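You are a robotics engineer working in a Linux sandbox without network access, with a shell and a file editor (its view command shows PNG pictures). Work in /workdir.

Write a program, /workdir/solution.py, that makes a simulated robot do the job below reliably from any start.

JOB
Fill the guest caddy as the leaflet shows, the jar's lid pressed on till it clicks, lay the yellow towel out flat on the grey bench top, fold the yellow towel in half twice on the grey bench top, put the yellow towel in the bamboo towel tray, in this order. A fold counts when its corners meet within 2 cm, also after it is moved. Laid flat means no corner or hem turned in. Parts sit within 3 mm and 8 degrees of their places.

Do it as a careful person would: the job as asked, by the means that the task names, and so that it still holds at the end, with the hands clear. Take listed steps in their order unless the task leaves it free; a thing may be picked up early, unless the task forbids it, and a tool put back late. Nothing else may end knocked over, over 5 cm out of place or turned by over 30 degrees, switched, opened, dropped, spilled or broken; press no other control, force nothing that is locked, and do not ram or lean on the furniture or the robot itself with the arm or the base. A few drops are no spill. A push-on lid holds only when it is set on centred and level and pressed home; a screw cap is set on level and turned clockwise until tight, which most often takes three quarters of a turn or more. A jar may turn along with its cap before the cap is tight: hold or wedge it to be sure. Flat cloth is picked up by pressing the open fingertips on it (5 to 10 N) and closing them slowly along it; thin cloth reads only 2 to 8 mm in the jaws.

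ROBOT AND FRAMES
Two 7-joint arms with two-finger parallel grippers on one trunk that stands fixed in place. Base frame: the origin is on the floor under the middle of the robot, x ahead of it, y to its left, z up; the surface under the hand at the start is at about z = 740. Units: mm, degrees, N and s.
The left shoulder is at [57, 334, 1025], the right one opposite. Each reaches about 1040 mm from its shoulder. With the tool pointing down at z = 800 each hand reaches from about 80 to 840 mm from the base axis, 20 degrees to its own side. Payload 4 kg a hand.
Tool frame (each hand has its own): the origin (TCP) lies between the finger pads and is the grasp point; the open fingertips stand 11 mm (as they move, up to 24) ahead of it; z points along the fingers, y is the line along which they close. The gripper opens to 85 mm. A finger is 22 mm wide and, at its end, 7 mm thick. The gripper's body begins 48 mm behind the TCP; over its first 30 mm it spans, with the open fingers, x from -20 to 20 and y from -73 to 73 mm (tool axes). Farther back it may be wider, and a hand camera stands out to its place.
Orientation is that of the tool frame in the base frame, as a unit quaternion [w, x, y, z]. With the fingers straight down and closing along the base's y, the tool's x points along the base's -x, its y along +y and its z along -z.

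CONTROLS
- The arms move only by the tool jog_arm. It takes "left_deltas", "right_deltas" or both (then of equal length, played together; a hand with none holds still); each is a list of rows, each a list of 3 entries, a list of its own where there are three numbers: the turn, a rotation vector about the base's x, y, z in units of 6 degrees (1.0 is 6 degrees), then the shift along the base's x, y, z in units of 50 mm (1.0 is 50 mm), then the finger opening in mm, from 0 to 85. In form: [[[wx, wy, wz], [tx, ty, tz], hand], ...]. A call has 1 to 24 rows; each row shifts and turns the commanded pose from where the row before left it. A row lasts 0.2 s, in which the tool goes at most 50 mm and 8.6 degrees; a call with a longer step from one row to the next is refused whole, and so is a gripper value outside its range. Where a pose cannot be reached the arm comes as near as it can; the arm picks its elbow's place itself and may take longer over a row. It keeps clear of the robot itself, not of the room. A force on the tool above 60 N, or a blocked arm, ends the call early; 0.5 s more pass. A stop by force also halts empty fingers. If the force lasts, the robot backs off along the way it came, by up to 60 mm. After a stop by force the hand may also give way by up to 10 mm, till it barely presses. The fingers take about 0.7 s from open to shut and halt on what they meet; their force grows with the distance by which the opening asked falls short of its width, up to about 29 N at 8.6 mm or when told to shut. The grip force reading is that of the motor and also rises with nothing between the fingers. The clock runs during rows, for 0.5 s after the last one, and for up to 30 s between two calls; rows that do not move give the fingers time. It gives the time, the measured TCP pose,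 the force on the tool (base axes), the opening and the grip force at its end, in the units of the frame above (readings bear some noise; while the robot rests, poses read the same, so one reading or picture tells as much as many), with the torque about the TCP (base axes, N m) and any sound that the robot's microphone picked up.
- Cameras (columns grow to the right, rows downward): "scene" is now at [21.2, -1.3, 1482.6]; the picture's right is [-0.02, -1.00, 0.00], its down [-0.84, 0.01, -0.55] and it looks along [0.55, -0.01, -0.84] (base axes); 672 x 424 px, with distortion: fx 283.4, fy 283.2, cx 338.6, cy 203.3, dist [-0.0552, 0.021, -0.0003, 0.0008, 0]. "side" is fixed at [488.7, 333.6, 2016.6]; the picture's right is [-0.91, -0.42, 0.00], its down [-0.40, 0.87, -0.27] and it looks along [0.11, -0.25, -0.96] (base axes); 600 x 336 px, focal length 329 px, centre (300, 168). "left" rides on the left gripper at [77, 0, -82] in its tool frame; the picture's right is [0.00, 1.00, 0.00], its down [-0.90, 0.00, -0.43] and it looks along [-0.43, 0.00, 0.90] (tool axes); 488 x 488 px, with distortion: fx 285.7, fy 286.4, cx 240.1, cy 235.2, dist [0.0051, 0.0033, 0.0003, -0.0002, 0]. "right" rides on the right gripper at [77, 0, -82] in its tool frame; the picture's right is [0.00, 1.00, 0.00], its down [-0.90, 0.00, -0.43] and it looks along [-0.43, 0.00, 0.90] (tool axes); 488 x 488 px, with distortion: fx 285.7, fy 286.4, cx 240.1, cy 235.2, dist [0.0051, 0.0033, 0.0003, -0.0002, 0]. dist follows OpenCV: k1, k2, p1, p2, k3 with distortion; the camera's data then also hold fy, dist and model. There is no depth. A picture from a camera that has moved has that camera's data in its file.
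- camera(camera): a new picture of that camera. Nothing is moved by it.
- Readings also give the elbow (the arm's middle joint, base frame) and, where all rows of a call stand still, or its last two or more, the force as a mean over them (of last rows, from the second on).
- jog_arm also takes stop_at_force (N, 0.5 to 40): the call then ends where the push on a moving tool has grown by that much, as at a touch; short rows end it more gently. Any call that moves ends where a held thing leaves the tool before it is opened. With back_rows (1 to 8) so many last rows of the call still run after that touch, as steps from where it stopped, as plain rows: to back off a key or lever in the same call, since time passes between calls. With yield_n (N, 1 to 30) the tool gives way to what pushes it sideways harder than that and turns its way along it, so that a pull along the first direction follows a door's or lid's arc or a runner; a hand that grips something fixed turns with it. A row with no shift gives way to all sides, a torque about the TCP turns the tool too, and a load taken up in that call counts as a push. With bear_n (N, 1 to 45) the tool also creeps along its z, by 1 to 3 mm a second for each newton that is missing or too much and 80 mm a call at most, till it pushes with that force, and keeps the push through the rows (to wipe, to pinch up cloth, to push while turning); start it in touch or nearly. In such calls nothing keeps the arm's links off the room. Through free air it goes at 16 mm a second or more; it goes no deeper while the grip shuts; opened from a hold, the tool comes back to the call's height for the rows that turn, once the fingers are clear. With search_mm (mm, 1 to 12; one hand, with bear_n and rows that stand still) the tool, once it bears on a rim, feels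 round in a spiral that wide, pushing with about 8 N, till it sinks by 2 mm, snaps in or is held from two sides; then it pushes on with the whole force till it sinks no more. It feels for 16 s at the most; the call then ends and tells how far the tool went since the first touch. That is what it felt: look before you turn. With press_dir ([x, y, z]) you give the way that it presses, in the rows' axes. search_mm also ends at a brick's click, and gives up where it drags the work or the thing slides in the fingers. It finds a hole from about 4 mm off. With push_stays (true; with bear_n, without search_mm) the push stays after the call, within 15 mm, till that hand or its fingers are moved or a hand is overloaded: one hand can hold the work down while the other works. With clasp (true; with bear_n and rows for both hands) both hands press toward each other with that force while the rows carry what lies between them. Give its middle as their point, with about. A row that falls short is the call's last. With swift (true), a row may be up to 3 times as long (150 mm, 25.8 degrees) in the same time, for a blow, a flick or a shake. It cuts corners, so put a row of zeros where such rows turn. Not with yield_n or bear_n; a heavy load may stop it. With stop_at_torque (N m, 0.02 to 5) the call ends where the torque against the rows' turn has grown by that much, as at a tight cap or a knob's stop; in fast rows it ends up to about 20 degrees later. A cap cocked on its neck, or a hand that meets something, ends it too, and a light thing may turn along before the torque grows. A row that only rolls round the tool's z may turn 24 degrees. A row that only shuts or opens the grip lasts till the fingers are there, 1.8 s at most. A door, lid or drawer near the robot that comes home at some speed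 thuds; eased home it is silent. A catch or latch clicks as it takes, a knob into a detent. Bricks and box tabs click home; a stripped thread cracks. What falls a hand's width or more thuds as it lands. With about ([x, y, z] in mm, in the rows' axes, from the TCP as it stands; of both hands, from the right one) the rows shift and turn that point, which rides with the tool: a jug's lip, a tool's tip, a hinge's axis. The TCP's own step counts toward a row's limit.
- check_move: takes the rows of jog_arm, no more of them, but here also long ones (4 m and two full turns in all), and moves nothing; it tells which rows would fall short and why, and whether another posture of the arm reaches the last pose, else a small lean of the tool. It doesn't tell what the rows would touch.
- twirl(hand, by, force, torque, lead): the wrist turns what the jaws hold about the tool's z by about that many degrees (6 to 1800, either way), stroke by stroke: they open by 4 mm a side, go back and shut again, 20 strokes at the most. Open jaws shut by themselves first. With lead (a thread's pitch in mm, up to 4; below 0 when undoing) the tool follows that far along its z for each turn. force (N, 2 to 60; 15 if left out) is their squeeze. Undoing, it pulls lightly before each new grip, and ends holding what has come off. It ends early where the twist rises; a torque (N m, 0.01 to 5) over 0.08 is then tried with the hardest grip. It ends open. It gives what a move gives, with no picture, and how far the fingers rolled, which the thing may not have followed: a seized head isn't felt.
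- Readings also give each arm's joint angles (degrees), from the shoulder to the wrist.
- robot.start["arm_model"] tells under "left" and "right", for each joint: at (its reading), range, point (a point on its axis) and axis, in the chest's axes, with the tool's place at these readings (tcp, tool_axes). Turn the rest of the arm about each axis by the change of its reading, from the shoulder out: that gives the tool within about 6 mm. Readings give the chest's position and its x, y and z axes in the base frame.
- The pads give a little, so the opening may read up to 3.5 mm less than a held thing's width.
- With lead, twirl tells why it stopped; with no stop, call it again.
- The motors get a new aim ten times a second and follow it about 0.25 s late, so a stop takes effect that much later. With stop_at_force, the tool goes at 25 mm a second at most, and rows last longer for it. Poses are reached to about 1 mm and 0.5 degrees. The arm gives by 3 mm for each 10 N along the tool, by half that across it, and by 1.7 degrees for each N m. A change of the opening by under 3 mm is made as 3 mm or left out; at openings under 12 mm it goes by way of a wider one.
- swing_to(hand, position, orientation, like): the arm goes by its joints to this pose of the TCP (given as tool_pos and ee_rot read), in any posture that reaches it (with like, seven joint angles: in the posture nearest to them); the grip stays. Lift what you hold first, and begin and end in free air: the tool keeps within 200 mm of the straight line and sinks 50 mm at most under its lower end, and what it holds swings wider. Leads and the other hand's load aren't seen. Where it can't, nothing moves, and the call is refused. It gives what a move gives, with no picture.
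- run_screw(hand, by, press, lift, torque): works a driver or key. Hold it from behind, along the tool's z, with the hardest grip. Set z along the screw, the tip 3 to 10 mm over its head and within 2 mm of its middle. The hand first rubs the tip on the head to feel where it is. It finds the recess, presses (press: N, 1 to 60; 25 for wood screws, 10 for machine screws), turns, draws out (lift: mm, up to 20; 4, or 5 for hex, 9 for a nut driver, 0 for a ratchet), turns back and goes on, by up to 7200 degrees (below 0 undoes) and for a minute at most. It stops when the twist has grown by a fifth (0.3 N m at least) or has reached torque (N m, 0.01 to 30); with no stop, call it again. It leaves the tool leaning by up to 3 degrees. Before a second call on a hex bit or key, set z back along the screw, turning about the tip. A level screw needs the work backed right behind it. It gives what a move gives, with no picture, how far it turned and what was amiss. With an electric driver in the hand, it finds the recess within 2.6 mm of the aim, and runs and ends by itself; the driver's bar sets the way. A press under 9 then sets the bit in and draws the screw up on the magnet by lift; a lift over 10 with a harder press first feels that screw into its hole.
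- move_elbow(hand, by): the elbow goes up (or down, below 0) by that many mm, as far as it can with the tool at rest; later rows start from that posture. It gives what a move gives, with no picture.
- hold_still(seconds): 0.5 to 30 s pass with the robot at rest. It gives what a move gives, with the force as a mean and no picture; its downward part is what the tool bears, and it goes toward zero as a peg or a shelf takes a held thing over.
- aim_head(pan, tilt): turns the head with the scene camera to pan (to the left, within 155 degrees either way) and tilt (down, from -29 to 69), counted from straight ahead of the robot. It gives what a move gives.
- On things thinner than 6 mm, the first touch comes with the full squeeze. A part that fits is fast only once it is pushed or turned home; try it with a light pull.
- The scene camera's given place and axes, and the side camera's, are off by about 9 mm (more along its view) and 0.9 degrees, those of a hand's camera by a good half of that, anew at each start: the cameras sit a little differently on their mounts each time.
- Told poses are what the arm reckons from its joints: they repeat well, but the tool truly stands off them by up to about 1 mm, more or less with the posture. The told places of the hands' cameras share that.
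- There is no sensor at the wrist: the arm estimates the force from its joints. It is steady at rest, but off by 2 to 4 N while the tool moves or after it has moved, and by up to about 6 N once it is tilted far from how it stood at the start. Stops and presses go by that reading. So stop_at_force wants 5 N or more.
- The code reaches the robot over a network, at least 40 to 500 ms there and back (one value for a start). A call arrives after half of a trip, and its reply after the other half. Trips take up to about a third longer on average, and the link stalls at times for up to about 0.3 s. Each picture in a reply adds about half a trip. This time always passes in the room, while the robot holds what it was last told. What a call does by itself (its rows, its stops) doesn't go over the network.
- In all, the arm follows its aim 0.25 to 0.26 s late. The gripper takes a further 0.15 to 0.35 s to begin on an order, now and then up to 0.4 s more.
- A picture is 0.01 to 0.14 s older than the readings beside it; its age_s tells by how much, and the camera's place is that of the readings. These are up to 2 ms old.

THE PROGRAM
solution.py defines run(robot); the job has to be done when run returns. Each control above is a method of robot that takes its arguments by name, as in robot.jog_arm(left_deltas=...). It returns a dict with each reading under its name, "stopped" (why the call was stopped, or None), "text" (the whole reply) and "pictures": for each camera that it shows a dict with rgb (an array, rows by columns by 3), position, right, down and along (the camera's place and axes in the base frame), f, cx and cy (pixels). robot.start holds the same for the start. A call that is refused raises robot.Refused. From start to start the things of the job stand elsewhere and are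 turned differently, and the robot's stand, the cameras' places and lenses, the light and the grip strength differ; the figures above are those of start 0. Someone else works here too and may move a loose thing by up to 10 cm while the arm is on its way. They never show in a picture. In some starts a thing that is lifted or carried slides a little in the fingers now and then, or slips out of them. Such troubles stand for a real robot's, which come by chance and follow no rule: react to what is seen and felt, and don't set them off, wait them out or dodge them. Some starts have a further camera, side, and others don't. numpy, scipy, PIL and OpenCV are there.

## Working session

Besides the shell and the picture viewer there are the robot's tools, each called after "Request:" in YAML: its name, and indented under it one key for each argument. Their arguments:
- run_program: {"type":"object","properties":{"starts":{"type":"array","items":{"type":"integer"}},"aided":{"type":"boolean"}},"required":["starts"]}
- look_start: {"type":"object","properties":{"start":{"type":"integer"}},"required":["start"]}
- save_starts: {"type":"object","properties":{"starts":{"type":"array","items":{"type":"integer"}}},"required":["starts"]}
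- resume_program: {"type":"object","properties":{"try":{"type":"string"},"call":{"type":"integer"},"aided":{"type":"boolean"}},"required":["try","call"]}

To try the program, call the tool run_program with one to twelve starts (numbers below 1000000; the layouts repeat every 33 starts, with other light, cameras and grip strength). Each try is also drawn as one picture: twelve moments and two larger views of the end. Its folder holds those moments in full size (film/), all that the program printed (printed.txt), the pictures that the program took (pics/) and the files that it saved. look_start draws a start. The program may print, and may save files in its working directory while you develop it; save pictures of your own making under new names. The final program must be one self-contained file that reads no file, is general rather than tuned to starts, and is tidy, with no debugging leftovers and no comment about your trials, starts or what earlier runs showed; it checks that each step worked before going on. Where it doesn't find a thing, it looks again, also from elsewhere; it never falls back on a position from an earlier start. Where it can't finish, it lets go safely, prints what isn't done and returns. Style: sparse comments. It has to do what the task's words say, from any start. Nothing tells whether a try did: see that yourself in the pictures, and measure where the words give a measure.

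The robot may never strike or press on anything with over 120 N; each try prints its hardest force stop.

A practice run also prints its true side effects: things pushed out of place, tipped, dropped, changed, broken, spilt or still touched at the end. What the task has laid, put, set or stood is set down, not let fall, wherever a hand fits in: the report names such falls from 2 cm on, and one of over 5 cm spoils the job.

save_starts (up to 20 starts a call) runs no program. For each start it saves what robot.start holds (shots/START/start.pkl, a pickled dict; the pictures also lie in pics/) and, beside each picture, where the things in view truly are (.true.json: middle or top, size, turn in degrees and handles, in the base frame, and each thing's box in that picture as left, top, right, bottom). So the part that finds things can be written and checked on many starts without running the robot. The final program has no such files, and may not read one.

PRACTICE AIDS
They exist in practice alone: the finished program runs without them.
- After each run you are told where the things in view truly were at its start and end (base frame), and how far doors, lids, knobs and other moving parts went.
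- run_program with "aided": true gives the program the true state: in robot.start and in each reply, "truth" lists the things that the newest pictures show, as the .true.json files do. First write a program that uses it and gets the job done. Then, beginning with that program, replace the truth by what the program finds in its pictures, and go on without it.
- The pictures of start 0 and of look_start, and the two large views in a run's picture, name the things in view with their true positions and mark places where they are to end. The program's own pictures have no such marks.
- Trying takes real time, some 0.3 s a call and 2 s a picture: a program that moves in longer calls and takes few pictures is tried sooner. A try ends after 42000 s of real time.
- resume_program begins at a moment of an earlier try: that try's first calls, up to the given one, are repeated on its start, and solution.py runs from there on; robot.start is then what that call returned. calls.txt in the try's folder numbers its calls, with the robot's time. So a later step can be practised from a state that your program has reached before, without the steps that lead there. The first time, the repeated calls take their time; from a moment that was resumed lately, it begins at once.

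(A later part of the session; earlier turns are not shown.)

```bash
cd /workdir; cat dev/p40_outline.py dev/p50_cloth.py
```

```text
# ---------------------------------------------------------------- seeing the towel

TOWEL_SHORT, TOWEL_LONG = 294.0, 392.0
Corner = namedtuple("Corner", "p inward angle sides")


class Quad(namedtuple("Quad", "points corners gap")):
    """Far left, near left, near right and far right; corners has None where the outline has no square one."""

    @property
    def sides(self):
        """Lengths of the left, near, right and far side."""
        return np.linalg.norm(np.roll(self.points, -1, 0) - self.points, axis=1)

    @property
    def yaw(self):
        return heading(self.points[0] - self.points[1] + self.points[3] - self.points[2])


def yellowness(rgb, grey):
    """Above 1 for the towel, below 1 for wood; glare pales them both."""
    r, g, b = np.moveaxis(rgb / grey, -1, 0)
    return (np.minimum(r, g) - b) / (np.maximum(r, g) + 0.08) / np.interp(rgb[..., 0], [190, 245], [0.41, 0.315])


def fit_line(points):
    middle = points.mean(0)
    along = np.linalg.svd(points - middle, full_matrices=False)[2][0]
    return middle, along * np.sign(along @ (points[-1] - points[0]))


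def cross(a, b):
    return a[..., 0] * b[..., 1] - a[..., 1] * b[..., 0]


def meet(first, second):
    (p, u), (q, v) = first, second
    return p + u * cross(q - p, v) / cross(u, v)


def see_towel(views, bench, z, wooden, cell=1.5):
    """The outline of the largest yellow patch, laid on a level plane; near wooden things it has to be more yellow."""
    grid = Grid(bench.front - 60, bench.front + BENCH_DEPTH - 60, bench.right, bench.left, cell)
    score, light, seen = np.zeros(grid.shape), np.zeros(grid.shape), np.zeros(grid.shape, bool)
    doubtful = np.uint8(grid.points(z)[..., 0] < bench.front + 5)
    for view in views:
        rgb, valid = view.plan(grid, z)
        fresh = valid & ~seen
        score[fresh] = yellowness(rgb[fresh], view.grey(bench))
        light[fresh] = np.log(rgb[fresh][:, :2].mean(1) + 5)
        seen |= valid
        eye = view.camera().p
        for points in wooden:
            shadow = eye + (points - eye) * (z - eye[2]) / (points[:, 2:] - eye[2])
            hull = cv2.convexHull(np.int32((shadow[:, :2] - grid.origin)[:, ::-1] / cell))
            cv2.polylines(cv2.fillPoly(doubtful, [hull], 1), [hull], True, 1, round(30 / cell))
    core = cv2.morphologyEx(np.uint8(score > 0.65 + 0.35 * doubtful), cv2.MORPH_OPEN, np.ones((3, 3)))
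    count, labels = cv2.connectedComponents(cv2.dilate(core, np.ones((5, 5))) & (score > 0.6))
    weight = np.bincount(labels[(core > 0) & (score > 1)], minlength=count)
    if weight.max() * cell ** 2 < 2500:
        return None
    mask = (labels == weight.argmax()).astype(np.uint8)
    cells = max(cv2.findContours(mask, cv2.RETR_EXTERNAL, cv2.CHAIN_APPROX_NONE)[0], key=len)[:, 0, ::-1]
    blind = cv2.dilate((~seen).astype(np.uint8), np.ones((7, 7)), borderValue=1)[tuple(cells.T)] > 0
    return Outline(gaussian_filter1d(grid.place(cells), 1.2, axis=0, mode="wrap"), blind, grid, light)


class Outline:
    """The towel's silhouette as an anticlockwise rim with a point at each millimetre; blind marks where sight ends."""

    def __init__(self, rim, blind, grid, light):
        self.grid, self.light = grid, light
        run = np.cumsum(np.linalg.norm(rim - np.roll(rim, 1, 0), axis=1))
        marks = np.arange(run[0], run[-1])
        self.rim = np.c_[np.interp(marks, run, rim[:, 0]), np.interp(marks, run, rim[:, 1])]
        self.blind = np.interp(marks, run, blind) > 0
        if cross(self.rim, np.roll(self.rim, -1, 0)).sum() < 0:
            self.rim, self.blind = self.rim[::-1], self.blind[::-1]
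        slices = cross(self.rim, np.roll(self.rim, -1, 0)) / 2
        self.area = slices.sum()
        self.middle = slices @ (self.rim + np.roll(self.rim, -1, 0)) / (3 * self.area)
        self.corners = self.find_corners()

    def straight_run(self, start, way):
        """The rim points from one of them on, as far as they keep to a line."""
        order = (start + way * np.arange(min(450, len(self.rim) // 2))) % len(self.rim)
        points, end = self.rim[order], 20
        while end + 5 < len(points) and not self.blind[order[end:end + 5]].any():
            chord = unit(points[end + 5] - points[3])
            if np.abs(cross(points[3:end + 5] - points[3], chord)).max() > 2.5 + end / 70:
                break
            end += 5
        return points[3:end]

    def find_corners(self):
        back, ahead = np.roll(self.rim, 20, 0) - self.rim, np.roll(self.rim, -20, 0) - self.rim
        angles = np.degrees(np.arctan2(cross(ahead, back), (ahead * back).sum(1))) % 360
        sharpest = minimum_filter1d(angles, 31, mode="wrap")
        clear = ~maximum_filter1d(self.blind, 41, mode="wrap")
        corners = []
        for i in np.flatnonzero((angles == sharpest) & (angles < 140) & clear):
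            runs = [self.straight_run(i, way) for way in (1, -1)]
            (_, u), (_, v) = lines = [fit_line(run[:50]) for run in runs]
            tip = meet(*lines) if abs(cross(u, v)) > 0.3 else self.rim[i]
            tip = tip if norm(tip - self.rim[i]) < 8 else self.rim[i]
            angle = np.degrees(np.arccos(np.clip(u @ v, -1, 1)))
            corners.append(Corner(tip, heading(u + v), angle, [run[-1] - tip for run in runs]))
        return corners

    def quad(self, yaw=0.0):
        box = cv2.boxPoints(cv2.minAreaRect(self.rim.astype(np.float32)))
        yaw += wrap(heading(box[1] - box[0]) - yaw, 90)
        points, corners = [], []
        for outward in yaw + np.array([45, 135, 225, 315]):
            tip = self.rim[(self.rim @ toward(outward)[:2]).argmax()]
            corner = next((c for c in self.corners if norm(c.p - tip) < 10 and abs(c.angle - 90) < 20), None)
            points.append(corner.p if corner else tip)
            corners.append(corner)
        polygon = np.float32(points)
        gap = max(abs(cv2.pointPolygonTest(polygon, tuple(p), True)) for p in self.rim[::4].tolist())
        return Quad(np.array(points), corners, np.inf if self.blind.any() else gap)

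    def short_hems(self):
        """Pairs of square corners with a short hem between them, which runs anticlockwise."""
        square = [c for c in self.corners if abs(c.angle - 90) < 18]
        return [(a, b) for a, b in itertools.permutations(square, 2) if -30 < norm(b.p - a.p) - TOWEL_SHORT < 12
                and abs(wrap(heading(b.p - a.p) - a.inward + 45)) < 22 and abs(wrap(heading(a.p - b.p) - b.inward - 45)) < 22]

    def dark_lines(self, origin, along, across, stretch, depth, width):
        """For each millimetre across, how much darker than its flanks a line along the stretch is."""
        points = origin + np.arange(*stretch)[:, None, None] * unit(along) + np.arange(depth)[:, None] * unit(across)
        cells = np.float32((points - self.grid.origin) / self.grid.cell)
        profile = gaussian_filter1d(cv2.remap(self.light, cells[..., ::-1], None, cv2.INTER_LINEAR).mean(0), width / 6)
        return (np.minimum(np.roll(profile, width), np.roll(profile, -width)) - profile)[:-width] * (np.arange(depth - width) >= width)

    def face_down(self, quad):
        """Whether the weave's L-shaped line runs round the near left or the far right corner."""
        def darkness(i):
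            long, short = quad.points[i ^ 1] - quad.points[i], quad.points[3 - i] - quad.points[i]
            return (self.dark_lines(quad.points[i], short, long, (25, 95), 195, 12)[135:].max()
                    + self.dark_lines(quad.points[i], long, short, (100, 140), 145, 12)[90:].max())

        report("marks", [round(darkness(i), 3) for i in range(4)])
        return max(map(darkness, (1, 3))) > max(map(darkness, (0, 2))) + 0.015

    def shortfall(self, quad):
        """How far the top layer of the folded towel stops short of the near left corner."""
        far, corner, right, _ = quad.points
        lines = (self.dark_lines(corner, far - corner, right - corner, (28, 48), 120, 6),
                 self.dark_lines(corner, right - corner, far - corner, (35, 55), 150, 6))
        return norm([np.flatnonzero(darkness > 0.035).max(initial=0) for darkness in lines])

    def leaves(self, berth):
        """How far the upper leaf's right edge, a dark line, runs inside the lower one's, and whether its corner stands up."""
        rim = self.rim[~self.blind]
        x, y = ((rim - berth.p[:2]) @ berth.R[:2, :2]).T
        edge = (y < -60) & (np.abs(x - 60) < 25)
        if edge.sum() < 30:
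            return None
        middle, along = fit_line(rim[edge][x[edge].argsort()])
        inward = vec(-along[1], along[0])
        x, y = ((rim - middle) @ np.c_[along, inward]).T
        lower, upper = x[np.abs(y) < 4].min(initial=0), x[np.abs(y - 18) < 22].min(initial=0)
        darkness = self.dark_lines(middle, along, inward, (lower + 6, lower + 36), 45, 4)
        return darkness.argmax() - 3.7 if darkness.max() > 0.05 else 1.0, lower - upper > 35

    def span(self, yaw, depth=45):
        """The left and the right end of the near side, each where the lines that enclose its corner meet."""
        axes = turn(Z, yaw)[:2, :2]
        x, y = (self.rim @ axes).T
        sides = y[x < x.min() + depth].max(), y[x < x.min() + depth].min()
        return [axes @ (x[np.abs(y - side) < depth].min(), side) for side in sides]


# ---------------------------------------------------------------- handling cloth

LEANS = {0: 0, 16: 1.6, -16: 1.6, 30: 3, -30: 3}
HOVER = 130.0
THINNEST, TWO_LAYERS, THICKEST = 2.2, 5.0, 24.0
Spot = namedtuple("Spot", "p height along tilt", defaults=(0.0,))


class Missed(Trouble):
    """The fingers shut on nothing."""


def flat(degrees):
    return toward(degrees)[:2]


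class Pinch(namedtuple("Pinch", "p along thickness opening dip follow force corner twists",
                       defaults=(3.0, 52.0, 0.0, True, 10.0, None, (90, -90)))):
    """Fingers that close on the line along, which points into the cloth; the outer one may dip to the bench beside it."""

    @classmethod
    def on_hem(cls, corner, side):
        """A flat layer only gathers along a hem; side is -1 for the one clockwise of the corner's middle line."""
        along = corner.inward + side * corner.angle / 2
        return cls(corner.p + 31 * flat(along) + 11 * flat(along - 90 * side), along, corner=corner)

    @classmethod
    def across(cls, corner):
        """A corner that is creased already gathers across its middle line."""
        depth = np.clip(28 / np.tan(np.radians(corner.angle / 2)), 26, 60)
        return cls(corner.p + depth * flat(corner.inward), corner.inward + 90, 3, 36, 0, False, 7, corner)

    def spot(self, corner, height, inward):
        """Where the fingertips are when the pinched corner is at a place."""
        turned = inward - self.corner.inward
        return Spot(corner + turn(Z, turned)[:2, :2] @ (self.p - self.corner.p), height, self.along + turned)

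    @property
    def sweep(self):
        """The hand follows its outer finger, so that the inner one keeps the rest of the towel in place."""
        return toward(self.along) * self.follow * (self.opening / 2 - 4)


class Hold:
    """A pinch, with the side that the hand faces and its lean about the closing line."""

    def __init__(self, hand, pinch, twist, lean):
        self.hand, self.pinch, self.twist, self.lean = hand, pinch, twist, lean
        down = self.pose(Spot(pinch.p, pinch.thickness + 2, pinch.along), level=pinch.opening > 0)
        R = turn(toward(pinch.along + 90), -np.degrees(pinch.dip / (pinch.opening + 7))) @ down.R
        self.down = Pose(down.apply([0, 0, 24]) - 24 * R[:, 2] - pinch.dip / 2 * Z, R)

    def pose(self, spot, level=False):
        """The tool's pose with the fingertips at a spot; its tilt leans the wrist ahead."""
        R = turn(toward(spot.along + 90), spot.tilt) @ facing(spot.along + self.twist, self.lean)
        tips = vec(spot.p, self.hand.rig.bench.z + spot.height)
        pose = self.hand.eased(Pose(tips - 24 * R[:, 2], R), R[:, 1] if level else None)
        return pose.shifted(Z * 11 * np.abs(pose.R[2, :2]).sum())

    @property
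    def place(self):
        return self.hand.pose.apply([0, 0, 24])[:2]

    @property
    def along(self):
        return self.hand.pose.R[:, 1] * -np.sign(self.twist)


class Fingers:
    """Pinches, carries and drags cloth. A path is a function that gives the spots for a hold."""

    def __init__(self, rig):
        self.rig, self.holds = rig, {}

    def plan(self, pinches, path):
        """The cost of the best holds for the pinches, and those holds with their poses."""
        @functools.cache
        def option(hand, twist, lean):
            if hand in pinches:
                hold = Hold(hand, pinches[hand], twist, lean)
                poses = [hand.eased(hold.down.shifted(HOVER * Z)), hold.down, *map(hold.pose, path(hold))]
                strain, q, _ = hand.route(poses[0], poses[1:], heed=len(pinches) == 1)
            else:
                hold, q = self.holds[hand], hand.joints
                poses = [hand.pose, hand.pose, *map(hold.pose, path(hold))]
                track = hand.chain.follow(q, poses)
                strain = min(hand.strain(track), 9) if track else np.inf
            return strain, hold, poses, strain < 10 and [hand.chain.body(q) for q in hand.chain.stations(q, poses)]

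        hands = [hand for hand in self.rig.hands[::-1] if hand in pinches or hand in self.holds]
        choices = itertools.product(*[[((twist, lean), cost) for twist in pinches[hand].twists for lean, cost in LEANS.items()]
                                      if hand in pinches else [((0, 0), 0)] for hand in hands])
        best, chosen = np.inf, None
        for choice in sorted(choices, key=lambda choice: sum(cost for _, cost in choice)):
            cost = sum(cost for _, cost in choice)
            if cost >= best:
                break
            options = [option(hand, *manner) for hand, (manner, _) in zip(hands, choice)]
            if all(bodies for *_, bodies in options):
                gap = min(map(apart, options[0][3], options[1][3])) if len(hands) == 2 else np.inf
                cost += sum(strain for strain, *_ in options) + max(0, 30 - gap) / 5
                if gap > 12 and cost < best:
                    best, chosen = cost, [(hold, poses) for _, hold, poses, _ in options if hold.hand in pinches]
        return best, chosen

    def reach(self, path, *choices):
        """Sets the fingers down for the first choice of pinches that comes easily, else for the best one."""
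        best, chosen = np.inf, None
        for rank, pinches in enumerate(choices):
            if best > 4 + 3 * rank:
                cost, holds = self.plan(pinches, path)
                if cost + 3 * rank < best:
                    best, chosen = cost + 3 * rank, holds
        if chosen is None:
            raise Trouble("the towel cannot be taken there")
        report("plan", round(best, 1), [(h.hand.name, h.twist, h.lean, h.pinch.opening, h.pinch.p) for h, _ in chosen])
        for hold, poses in chosen:
            other = self.rig.other(hold.hand)
            if other not in self.holds and hold.hand.route(poses[0], poses[1:])[0] >= 10:
                other.park()
            hold.hand.travel(poses[0], poses[1:], grip=hold.pinch.opening)
            self.holds[hold.hand] = hold
        self.rig.move({hold.hand: [hold.down.shifted(30 * Z), hold.down] for hold, _ in chosen}, step=25)
        return [hold for hold, _ in chosen]

    def pinch(self, path, *choices, tries=2):
        holds = self.reach(path, *choices)
        steps, force = np.linspace(0, 1, 8), holds[0].pinch.force
        for attempt in range(tries):
            for hold in holds if attempt else ():
                hold.hand.shift(15 * Z, grip=10)
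                hold.hand.move(hold.down.shifted(15 * Z), grip=hold.pinch.opening)
                hold.hand.move(hold.down)
            self.rig.play({hold.hand: [(hold.hand.pose, hold.pinch.opening)] * 3 for hold in holds}, bear_n=force, **PRESS)
            self.rig.play({hold.hand: [(hold.hand.pose.shifted(went * hold.pinch.sweep), hold.pinch.opening * (1 - shut))
                                       for went, shut in zip([0, *steps, 1], [*steps, 1, 1])] for hold in holds},
                          bear_n=force, **PRESS)
            if self.rig.stopped or max(hold.hand.opening for hold in holds) > 17:
                self.rig.play({hold.hand: [(hold.hand.pose, hold.hand.opening * (1 - shut)) for shut in (*steps, 1)]
                               for hold in holds}, bear_n=force, **PRESS)
            report("pinched", [hold.hand.opening for hold in holds])
            if any(hold.hand.opening > THICKEST for hold in holds):
                self.release(*self.holds)
                raise Trouble("the pinch caught something else than the towel")
            holds = [hold for hold in holds if hold.hand.opening < THINNEST]
            if not holds:
                return
        raise Missed("the pinch caught no cloth")

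    def carry(self, path, part=slice(None), step=35, **options):
        self.rig.move({hand: [hold.pose(spot) for spot in path(hold)[part]] for hand, hold in self.holds.items()},
                      step=step, **options)

    def shake(self, by):
        self.rig.play({hand: [(hand.pose.shifted(sign * by), 0) for sign in (1, -1, 1, -1, 0)] for hand in self.holds}, swift=True)

    def release(self, *hands):
        """Undoes the pinch, so that the gathered cloth unrolls outward."""
        holds = [self.holds[hand] for hand in hands]
        ends = {hold: hold.hand.eased(hold.hand.pose.shifted(-norm(hold.pinch.sweep) * unit(hold.along * [1, 1, 0]))) for hold in holds}
        self.rig.play({hold.hand: [(hold.hand.pose.blend(end, t), 16 + t * (hold.pinch.opening - 16)) for t in np.linspace(0, 1, 6)]
                       for hold, end in ends.items()})
        self.withdraw(*hands)

    def withdraw(self, *hands):
        for hand in hands:
            self.holds.pop(hand, None)
        paths = {hand: [hand.pose.shifted(30 * Z), hand.eased(hand.pose.shifted(HOVER * Z))] for hand in hands}
        self.rig.move(paths, may_stop=True, roughly=True)
        if self.rig.stopped:
            self.rig.move({hand: path[1:] for hand, path in paths.items()}, roughly=True)

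    def drag(self, strokes, thickness=3.0):
        """Presses shut fingers on the cloth and slides it from one point to another."""
        def path(hold):
            return [Spot(p, thickness + 2, 0) for p in np.linspace(*strokes[hold.hand], 4)[1:]]

        self.reach(path, {hand: Pinch(start, 0, thickness, 0) for hand, (start, _) in strokes.items()})
        self.carry(path, step=10, bear_n=5, **PRESS)
        self.withdraw(*strokes)

    def slide(self, hand, start, along, stations, thickness):
        """Presses open fingers on a folded cloth and slides it through stations of place and heading."""
        height = thickness - 8

        def path(_):
            return [Spot(place, height, turned) for place, turned in stations]

        hold, = self.reach(path, {hand: Pinch(start, along, thickness, 72, follow=False)})
        hand.stay(6, bear_n=7, **PRESS)
        height = hand.pose.p[2] - hold.down.p[2] + thickness + 2
        self.carry(path, step=12, bear_n=5, **PRESS)
        self.withdraw(hand)
```

```bash
cd /workdir; cat dev/p55_towel.py
```

```text
# ---------------------------------------------------------------- the towel

PATIENCE = 950.0
HEM_RANGE = 35.0, 140.0
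SKEW, BERTH_YAW, LEAF_OFFSET = 39.0, -36.0, 15.0
HALVED_DEPTH, SHORTFALL = 198.0, 28.0


class TowelWork(Fingers):
    def __init__(self, rig, caddy):
        super().__init__(rig)
        self.caddy, (self.left, self.right) = caddy, rig.hands
        self.tray = self.tip = self.shortfall = None
        self.lane = rig.bench.middle - 130
        self.deadline = rig.state["time_s"] + PATIENCE
        rig.obstacles = [(FULL_CADDY, caddy)]

    @property
    def bench(self):
        return self.rig.bench

    def at(self, x, y):
        """A point so far in from the bench's front edge and to the left of the free lane's middle."""
        return vec(self.bench.front + x, self.lane + y)

    # ---- looking

    def find_tray(self):
        places = [self.bench.at(*place) for place in ((420, -420), (300, -380), (400, -250))]
        for place in ([self.tray.p] if self.tray else []) + places:
            views = [self.right.look_at(place, -40, 0, 400), self.glance(self.right, self.at(280, 15), -90, 470)]
            sighting = search(BAMBOO, views, standing(0, 0, self.bench.z))
            if self.tray:
                sighting = best_of([sighting, fit(BAMBOO, self.tray, views)])
            report("tray", BAMBOO, sighting)
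            if sighting.merit > 0.42 and sighting.seen > 0.65:
                self.tray = standing(*sighting.pose.p, wrap(sighting.pose.yaw, 180))
                return views
        raise Trouble("the towel tray was not found")

    def prepare(self):
        """Finds the tray and picks the lane between it and the caddy."""
        self.left.park()
        self.rig.resurvey(self.find_tray())
        low, high = self.tray.apply(BAMBOO.points)[:, 1].max(), self.caddy.apply(CADDY.points)[:, 1].min()
        self.lane = min((low + high) / 2, low + TOWEL_SHORT / 2 + 60)

    def glance(self, hand, centre, yaw, height):
        eye = vec(centre, self.bench.z + height)
        poses = [hand.eased(Pose(eye + back * unit(self.at(250, 0) - centre) @ np.eye(2, 3) - 15 * toward(yaw), facing(yaw + aside, -8)))
                 for back in (0, 70, 140) for aside in (0, 25, -25, 50, -50)]
        hand.travel(next((pose for pose in poses if hand.route(pose)[0] < 6), poses[0]), grip=85)
        view = hand.look()
        view.hide(self.caddy.apply(FULL_CADDY.solids[1]))
        return view

    def survey(self, hand, centre, yaw, height, thickness=3.0, whole=True, glare=240):
        """The towel's outline; more pictures are taken where it is missing or runs out of sight.

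        Where the bench shows brighter than glare, the tray would pass for the towel and is left out."""
        views, elsewhere = [], [self.at(*place) for place in ((380, 100), (200, -200), (150, 200))]
        while True:
            views.append(self.glance(hand, centre, yaw, height))
            if views[-1].grey(self.bench).max() > glare:
                views[-1].hide(self.tray.apply(BAMBOO.points), 6)
            outline = see_towel(views, self.bench, self.bench.z + thickness, [self.tray.apply(BAMBOO.points), self.caddy.apply(FULL_CADDY.points)])
            note(views[-1], outline)
            if outline is None:
                if not elsewhere:
                    raise Trouble("the towel was not found")
                centre, height = elsewhere.pop(0), 400
            elif whole and outline.blind.any() and len(views) < 3:
                centre = (outline.rim[outline.blind].mean(0) * 2 + outline.middle) / 3
            else:
                return outline

    def measure(self, centre, yaw, height, thickness):
        """The outline of a folded towel that lies clear of the tray."""
        return self.survey(self.right, centre, yaw, height, thickness, whole=False, glare=0)

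    # ---- laying it flat

    def abreast(self, stations, span, inward, y=0.0):
        """A path for two corners side by side; inward is the left one's, and the right one's mirrors it."""
        return lambda hold: [hold.pinch.spot(self.at(x, y + hold.hand.side * (span + more) / 2), height, hold.hand.side * inward)
                             for x, height, more in stations]

    @staticmethod
    def on_corner(corner, creased):
        """The pinches that may take a corner, best first."""
        sides = (-1, 1) if norm(corner.sides[0]) > min(60, norm(corner.sides[1])) else (1, -1)
        return [Pinch.across(corner)] * creased + [Pinch.on_hem(corner, side) for side in sides]

    def take_corner(self, hand, path, corners):
        try:
            self.pinch(path, *[{hand: pinch} for corner in corners for pinch in self.on_corner(corner, True)], tries=1)
        except Missed:
            self.release(hand)
            self.pinch(path, *[{hand: pinch} for corner in corners for pinch in self.on_corner(corner, False)])

    def trail(self, corners):
        """Lifts the towel by one of the corners and lays it in a line behind the right hand; gives the opposite corner."""
        end = vec(self.bench.front + 100, self.bench.middle - 470)
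        lines = [heading(self.bench.at(x, 0)[:2] - end) for x in range(150, 400, 20)]
        line = max(lines, key=lambda line: min(norm(end + 540 * flat(line) - self.caddy.p[:2]), 190) + line / 90)

        def path(hold):
            return [Spot(hold.pinch.p, 150, hold.pinch.along),
                    *[hold.pinch.spot(end + run * flat(line), height, line) for run, height in ((490, 500), (255, 255), (30, 30), (0, 14))]]

        self.take_corner(self.right, path, corners)
        for again in (False, True):
            self.carry(path, slice(again, 2), step=40)
            if again:
                self.shake(45 * Z)
            self.rig.wait(1)
            self.carry(path, slice(2, None))
            held, seen = self.holds[self.right].place, self.survey(self.left, end + 390 * flat(line), 70, 330, whole=False)
            tip = max(seen.corners, key=lambda c: norm(c.p - held), default=None)
            report("tip", tip and (tip.p, round(tip.angle), round(norm(tip.p - held))))
            if tip and norm(tip.p - held) > 380:
                return tip
            self.tip = tip and tip.p
            self.left.park()
        raise Trouble("the towel was not held by a corner")

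    def lay_diagonal(self, tip):
        """With one corner held, takes the opposite one and lays the diagonal so that the other two show."""
        span = np.hypot(TOWEL_SHORT, TOWEL_LONG) - 12
        path = self.abreast([(220, 200, -20), (280, 310, -15), (280, 310, 0), (440, 270, 0), (400, 205, 0), (300, 170, 0),
                             (230, 150, 0), (100, 35, 0), (70, 14, 0)], span, -90, -20)
        self.take_corner(self.left, path, [tip])
        self.carry(path, slice(2))
        self.carry(self.abreast([(280, 310, 45)], span, -90, -20), step=3, stop_at_force=5)
        report("span", norm(self.holds[self.left].place - self.holds[self.right].place))
        self.carry(path, slice(2, 3))
        self.shake(45 * Z)
        self.carry(path, slice(3, 4))
        self.rig.wait(1)
        self.carry(path, slice(4, None), step=25)

    def lay_flat(self, pinches, away, shaken=False):
        """Hangs the towel by a short hem and lays it down along the lane."""
        stations = ([(200, 200, -25), (80, 420, -15), (30, 400, -4), (65, 335, -4), (420, 60, -4), (495, 14, -4)] if away else
                    [(250, 220, -25), (470, 410, -15), (505, 395, -4), (475, 335, -4), (125, 60, -4), (55, 14, -4)])
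        path = self.abreast(stations, TOWEL_SHORT, -135 if away else -45)
        self.pinch(path, pinches)
        self.carry(path, slice(2))
        if shaken:
            self.shake(35 * Z)
        self.carry(path, slice(2, 3))
        self.rig.wait(1)
        self.carry(path, slice(3, None), step=25)
        self.release(*self.rig.hands)

    def open_up(self, outline, attempt):
        """From any heap to a towel that lies roughly flat."""
        def promise(corner):
            if self.tip is not None:
                return -norm(corner.p - self.tip)
            return norm(corner.p - outline.middle) - 2 * max(0, abs(corner.angle - 85) - 15)

        corners = sorted(outline.corners, key=promise, reverse=True)
        if not corners:
            raise Trouble("the towel shows no corner")
        first, self.tip = attempt % 2 * (self.tip is None), None
        tip = self.trail((corners[first:] + corners)[:3])
        self.tip = None
        self.lay_diagonal(tip)
        self.release(self.right)
        outline = self.survey(self.right, self.at(220, -20), -60, 400, whole=False)
        self.lay_flat({self.right: self.on_peak(outline, self.holds[self.left].place)}, away=True)
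        self.tip = self.at(100, -TOWEL_SHORT / 2)

    @staticmethod
    def on_peak(outline, held):
        """The pinch for the other end of the short hem that is held, whose tip may be tucked under."""
        peaks = [c for c in outline.corners if 215 < norm(c.p - held) < 310 and abs(c.angle - 90) < 25 and c.p[0] > held[0] + 100]
        report("peaks", [c.p - held for c in peaks])
        if peaks:
            return Pinch.on_hem(max(peaks, key=lambda c: c.p[1]), 1)
        rim = outline.rim[(np.abs(np.linalg.norm(outline.rim - held, axis=1) - 255) < 65) & (outline.rim[:, 0] > held[0] + 100)]
        if not len(rim):
            raise Trouble("no third corner showed")
        tip = rim[(rim @ flat(15)).argmax()]
        blunt = Corner(tip, heading(held - tip) + 45, 90, None)
        tucked = np.clip(275 - norm(tip - held), 0, 50)
        report("blunt", tip - held)
        return Pinch.on_hem(blunt, 1)._replace(corner=blunt._replace(p=tip + tucked * unit(tip - held)))

    def lay_again(self, hems):
        a, b = max(hems, key=lambda hem: min(norm(hem[0].sides[1]), norm(hem[1].sides[0])))
        away, self.tip = a.p[1] < b.p[1], None
        first, second = (self.right, self.left) if away else (self.left, self.right)
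        self.lay_flat({first: Pinch.on_hem(a, 1), second: Pinch.on_hem(b, -1)}, away, shaken=True)

    def smooth(self, quad):
        """Drags the towel by its near or its far corners, whichever have more room; that pulls it straight."""
        near = quad.points[:, 0].mean() > self.bench.front + np.mean(HEM_RANGE) + TOWEL_LONG / 2 - 10
        x = HEM_RANGE[0] + 24 if near else HEM_RANGE[1] + TOWEL_LONG - 24
        strokes = {}
        for hand, i in zip(self.rig.hands, (1, 2) if near else (0, 3)):
            inward = quad.corners[i].inward if quad.corners[i] else quad.yaw + 225 + 90 * i
            strokes[hand] = quad.points[i] + 34 * flat(inward), self.at(x, hand.side * (TOWEL_SHORT / 2 - 21))
        self.drag(strokes)

    def spread(self):
        """Works on the towel till it lies flat and face up in the lane; gives its corners."""
        smoothed = laid = opened = 0
        while True:
            self.left.park()
            outline = self.survey(self.right, self.at(280, 15), -90, 470)
            quad = outline.quad()
            slack = np.array([TOWEL_LONG, TOWEL_SHORT] * 2) - quad.sides
            astray = quad.points.mean(0) - self.at(np.mean(HEM_RANGE) + TOWEL_LONG / 2, 0)
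            report("quad", quad.points.round().astype(int).tolist(), [int(bool(c)) for c in quad.corners], round(min(quad.gap, 999)), slack.round(), astray.round(), round(quad.yaw), round(outline.area / TOWEL_LONG / TOWEL_SHORT, 2))
            nearly = outline.area > 0.84 * TOWEL_LONG * TOWEL_SHORT and quad.sides[::2].mean() > 330
            face_down = nearly and outline.face_down(quad)
            if face_down:
                self.tip = quad.points[1]
            elif (all(quad.corners) and quad.gap < 7 + smoothed and slack.max() < 4 + 1.5 * smoothed and slack.min() > -15
                  and (np.abs(astray) < [75, 30]).all() and abs(quad.yaw) < 8):
                self.tip = None
                return quad
            smoothable = nearly and not face_down and smoothed < 1 + 2 * all(quad.corners)
            if not smoothable and self.rig.state["time_s"] > self.deadline:
                raise Trouble("the towel could not be laid flat")
            try:
                if smoothable:
                    smoothed += 1
                    self.smooth(quad)
                elif outline.short_hems() and not face_down and laid < 2:
                    smoothed, laid = 0, laid + 1
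                    self.lay_again(outline.short_hems())
                else:
                    smoothed, laid, opened = 0, 0, opened + 1
                    self.open_up(outline, (opened - 1) // 2)
            except Trouble as trouble:
                report("Trouble", trouble)
                self.let_go()

    def let_go(self):
        """Lowers whatever is held onto the bench and opens the fingers."""
        full = [hold for hand, hold in self.holds.items() if hand.grip == 0 and hand.opening > THINNEST]
        if full:
            middle = np.mean([hold.place for hold in full], axis=0)
            aloft = max(hold.hand.pose.p[2] for hold in full) > self.bench.z + 80
            aside = (np.clip(middle, self.at(150, -50), self.at(250, 50)) - middle) * aloft
            self.rig.move({hold.hand: [hold.pose(Spot(hold.place + aside, 25, heading(hold.along)))] for hold in full},
                          may_stop=True, roughly=True)
        if self.holds:
            self.release(*self.holds)

    # ---- folding

    def first_fold(self, quad, berth):
        """Pinches and paths that lift the towel by its middle and lay it down halved, with its hems at the berth.

        The skew of the pinches sets the upper leaf a little to the left, which the second fold takes back.
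        Each unit of a landing's bias sets it about 7 mm further."""
        left, right = quad.points[:2].mean(0), quad.points[2:].mean(0)
        across = unit(left - right)
        yaw, half = heading(across) - 90, norm(left - right) / 2 - 14.5
        pinches = {hand: Pinch(middle - hand.side * 15 * across - (2 + hand.side) * flat(yaw), yaw + SKEW, 3, 56, follow=False)
                   for hand, middle in zip(self.rig.hands, (left, right))}
        stations = ((140, 10, 130, 0.5, 0), (50, -30, 225, 1, 8), (-25, -30, 205, 1, 14), (-25, -30, 175, 1, 14), (35, -30, 160, 1, 6),
                    (75, -18, 140, 1, 0), (115, 6, 85, 0.5, 0), (177, 30, 14, 0, 0), (197, 30, 22, 0, 0), (217, 30, 60, 0, 0))

        def lift(hold):
            side = hold.hand.side * half
            between = (hold.pinch.p - side * across + berth.p[:2]) / 2 + side * flat((yaw + berth.yaw) / 2 + 90)
            return [Spot(hold.pinch.p, 70, yaw), Spot(hold.pinch.p, 205, yaw), Spot(between, 215, (yaw + berth.yaw) / 2, 25)]

        def landing(bias, hold):
            side, slack = hold.hand.side, max(0, 2 - 2 * bias)
            return [Spot(berth.apply([x, y, 0])[:2] + side * (half - slack) * flat(berth.yaw + lag + 90),
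                         height + 12 * (abs(bias) * (height > 200) - aloft * side * bias),
                         berth.yaw + lag - 20 - 12 * side * bias, 35 + aloft * (10 - 20 * bias))
                    for x, y, height, aloft, lag in stations]

        return pinches, lift, lambda bias: functools.partial(landing, bias)

    def second_fold(self, start, along, inset):
        """Pinches for the near right corner and the edge behind it, and their path for each goal of that corner."""
        ahead, behind = flat(along), flat(along - 90)
        manners = {self.left: (inset, 0, 48), self.right: (HALVED_DEPTH - 30, 8, 35)}
        pinches = {hand: Pinch(start + 32 * ahead + depth * behind, along, 6, 78, 5) for hand, (depth, _, _) in manners.items()}
        stations = ((220, 35, 0, 0), (158, 100, 0, 0), (128, 92, 0, 0), (118, 86, 0.8, -2), (83, 45, 1, -2), (70.5, 20, 1, -2),
                    (38, 170, 0.4, -2))

        def path(goal, hold):
            depth, higher, lean = manners[hold.hand]
            return [Spot(goal - short * ahead + (depth + aside) * behind, height + higher, along, tilt * lean)
                    for short, height, tilt, aside in stations]

        return pinches, lambda goal: functools.partial(path, goal)

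    def leaf_offset(self, berth):
        """How far the upper leaf lies to the left of the lower one, and whether its corner has curled; None if that is out of sight."""
        view = self.right.look()
        outline = see_towel([view], self.bench, self.bench.z + 4, [self.tray.apply(BAMBOO.points)])
        if outline is None or berth.inverse().apply(view.camera().p)[1] > -110:
            return None
        return outline.leaves(berth)

    def halve(self, quad):
        """Makes the first fold, landing it again till the leaves lie right; gives the left and the right end of the hems."""
        berth, bias = standing(*self.bench.at(135, -125), BERTH_YAW), 0.2
        pinches, lift, landing = self.first_fold(quad, berth)
        watching = {**pinches, self.right: pinches[self.right]._replace(twists=(90,))}

        def path(hold):
            return lift(hold) + landing(bias)(hold)[2:]

        self.pinch(path, watching if self.plan(watching, path)[1] else pinches)
        self.carry(path, slice(4), step=30)
        for attempt in range(6):
            self.rig.wait(1)
            self.carry(landing(bias), slice(3, 8), step=16)
            offset, curled = self.leaf_offset(berth) or (LEAF_OFFSET, False)
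            report("leaves", attempt, round(bias, 2), round(offset, 1), curled)
            score("landed")
            if attempt == 5 or not curled and -2.5 - 0.6 * attempt <= offset - LEAF_OFFSET <= 2.5 + 0.3 * attempt:
                break
            wanted = np.clip(bias + (LEAF_OFFSET - offset) / 8 * (not curled), -1.5, 1.6)
            bias = next((b for b in np.linspace(wanted, bias, 4) if self.plan({}, landing(b))[0] < 12), bias)
            self.carry(landing(bias), slice(3), step=30)
        self.rig.play({hand: [(hand.pose, 24)] for hand in pinches})
        self.carry(landing(bias), slice(8, None), step=15)
        self.withdraw(*pinches)
        self.left.park()
        outline = self.measure(berth.apply([95, 20, 0])[:2], BERTH_YAW - 90, 330, 7)
        halved = outline.quad(BERTH_YAW)
        end, start = outline.span(halved.yaw)
        show("fold1", halved)
        report("span", end, start, round(norm(end - start), 1), quad.sides[1::2])
        if np.abs(halved.sides[::2] - HALVED_DEPTH - 4).max() > 22 or abs(norm(end - start) - quad.sides[1::2].mean()) > 28:
            raise Trouble("the first fold went wrong")
        return end, start

    def left_end(self, end, along):
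        """The hems' left end, which creeps while the other one is lifted, from the camera above it."""
        outline = see_towel([self.left.look()], self.bench, self.bench.z + 6, [])
        near = np.linalg.norm(outline.rim - end, axis=1) < 45 if outline else np.zeros(0, bool)
        if near.sum() < 40 or outline.blind[near].mean() > 0.3:
            return end - 5 * flat(along)
        axes = turn(Z, along)[:2, :2]
        return axes @ (outline.rim[near & ~outline.blind] @ axes).max(0)

    def quarter(self, end, start):
        """Makes the second fold; gives the corners of the folded towel."""
        along, ahead = heading(end - start), unit(end - start)
        for inset in (23, 38):
            pinches, path_to = self.second_fold(start, along, inset)
            self.pinch(path_to(end), pinches)
            if self.left.opening > TWO_LAYERS:
                break
            self.release(*pinches)
        else:
            raise Trouble("the pinch caught only the upper leaf")
        self.carry(path_to(end - 5 * ahead), slice(3), step=20)
        goal = self.left_end(end, along)
        report("edge", goal, (goal - end) @ turn(Z, along - 90)[:2, :2])
        path = path_to(goal)
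        self.carry(path, slice(3, 5), step=15)
        self.carry(path, slice(5, 6), step=10)
        # The leading finger stays while the other one draws back, then sweeps the turned-up edge over.
        self.rig.play({hand: [(hand.pose, 16)] for hand in pinches})
        self.rig.play({hand: [(hand.pose.shifted(-hold.along * (opening - 16) / 2), opening) for opening in (24, 36, 48, 60, 70, 70, 70)]
                       for hand, hold in self.holds.items()})
        self.rig.move({hand: [hand.eased(hand.pose.shifted(vec(run * ahead, rise))) for run, rise in ((45, 32), (70, 45))]
                       for hand in pinches}, step=8)
        self.carry(path, slice(6, None))
        self.holds.clear()
        self.left.park()
        yaw = along - 90
        outline = self.measure(goal - 60 * ahead + 85 * flat(yaw), yaw - 50, 230, 12)
        folded = outline.quad(yaw)
        show("fold2", folded)
        self.shortfall = outline.shortfall(folded)
        report("shortfall", round(self.shortfall))
        if np.abs(folded.sides - [HALVED_DEPTH + 5, TOWEL_SHORT / 2] * 2).max() > 35 or self.shortfall > SHORTFALL:
            raise Trouble("the second fold went wrong")
        return folded

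    def fold(self):
        quad = self.spread()
        score("flat")
        return self.quarter(*self.halve(quad))

    # ---- putting it away

    def bring_to_tray(self, quad):
        """Slides the folded towel to the left of the tray."""
        goal = self.tray.apply([0, 228, 0])[:2]
        for _ in range(3):
            start, turned = quad.points.mean(0), self.tray.yaw - quad.yaw
            self.slide(self.right, start, quad.yaw, [(start + t * (goal - start), quad.yaw + t * turned) for t in (0.25, 0.5, 0.75, 1)], 16)
            quad = self.measure(goal, -60, 230, 12).quad(quad.yaw + turned / 2)
            show("slid", quad)
            if norm(quad.points.mean(0) - goal) < 30:
                break
        return quad

    def put_away(self, quad, over_rim):
        """Takes the folded towel by its last crease and draws it over the rim into the tray."""
        edge, back = quad.points[2:].mean(0), quad.yaw + 90
        stations = ((135, 75, 0), (85, 90, 0), (45, 88, 5), (12, 65, 12), (-12, 45, 18), (-22, 32, 20))[2 * over_rim:]

        def path(_):
            return [Spot(edge + 50 * flat(back), 48 + 30 * over_rim, back),
                    *[Spot(self.tray.apply([0, y, 0])[:2], height, self.tray.yaw + 90, tilt) for y, height, tilt in stations]]

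        self.pinch(path, {self.right: Pinch(edge + 25 * flat(back), back, 14 + 12 * over_rim, 66, 12)})
        self.carry(path, slice(3), step=15)
        self.carry(path, slice(3, None), step=12)
        self.release(self.right)

    def even_up(self):
        """Nudges the towel's open side against the tray's wall, which lines its layers up."""
        start, *places = [self.tray.apply([-10, y, 0])[:2] for y in (0, 17, 34)]
        self.slide(self.right, start, self.tray.yaw, [(place, self.tray.yaw) for place in places], 22)

    def overhang(self):
        """The towel's corners, and how far outside the tray each point of its outline lies."""
        sighting = fit(BAMBOO, self.tray, [self.glance(self.right, self.tray.p[:2], -40, 300)], [10, 10, 0, 0, 0, 4],
                       (16, 12, 9, 6, 4, 3, 2, 1.5))
        report("tray", BAMBOO, sighting)
        if sighting.support > 0.5:
            self.tray = sighting.pose
        outline = self.survey(self.right, self.tray.p[:2], -40, 300, 26, glare=np.inf)
        local = self.tray.inverse().apply(np.c_[outline.rim, np.full(len(outline.rim), self.bench.z)])[:, :2]
        report("in tray", local.min(0), local.max(0))
        score("tray")
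        return outline.quad(self.tray.yaw), (np.abs(local) - BAMBOO.size[:2]).max(1)

    def stow(self, quad):
        inside = over_rim = False
        self.find_tray()
        for _ in range(5):
            evening = inside
            try:
                if evening:
                    self.even_up()
                else:
                    self.put_away(quad if over_rim else self.bring_to_tray(quad), over_rim)
            except Trouble as trouble:
                report("Trouble", trouble)
                self.let_go()
            quad, beyond = self.overhang()
            inside, over_rim = beyond.max() < 10, beyond.min() < 0
            if inside and evening:
                break
        if not inside:
            raise Trouble("the towel is not all in the tray")
```

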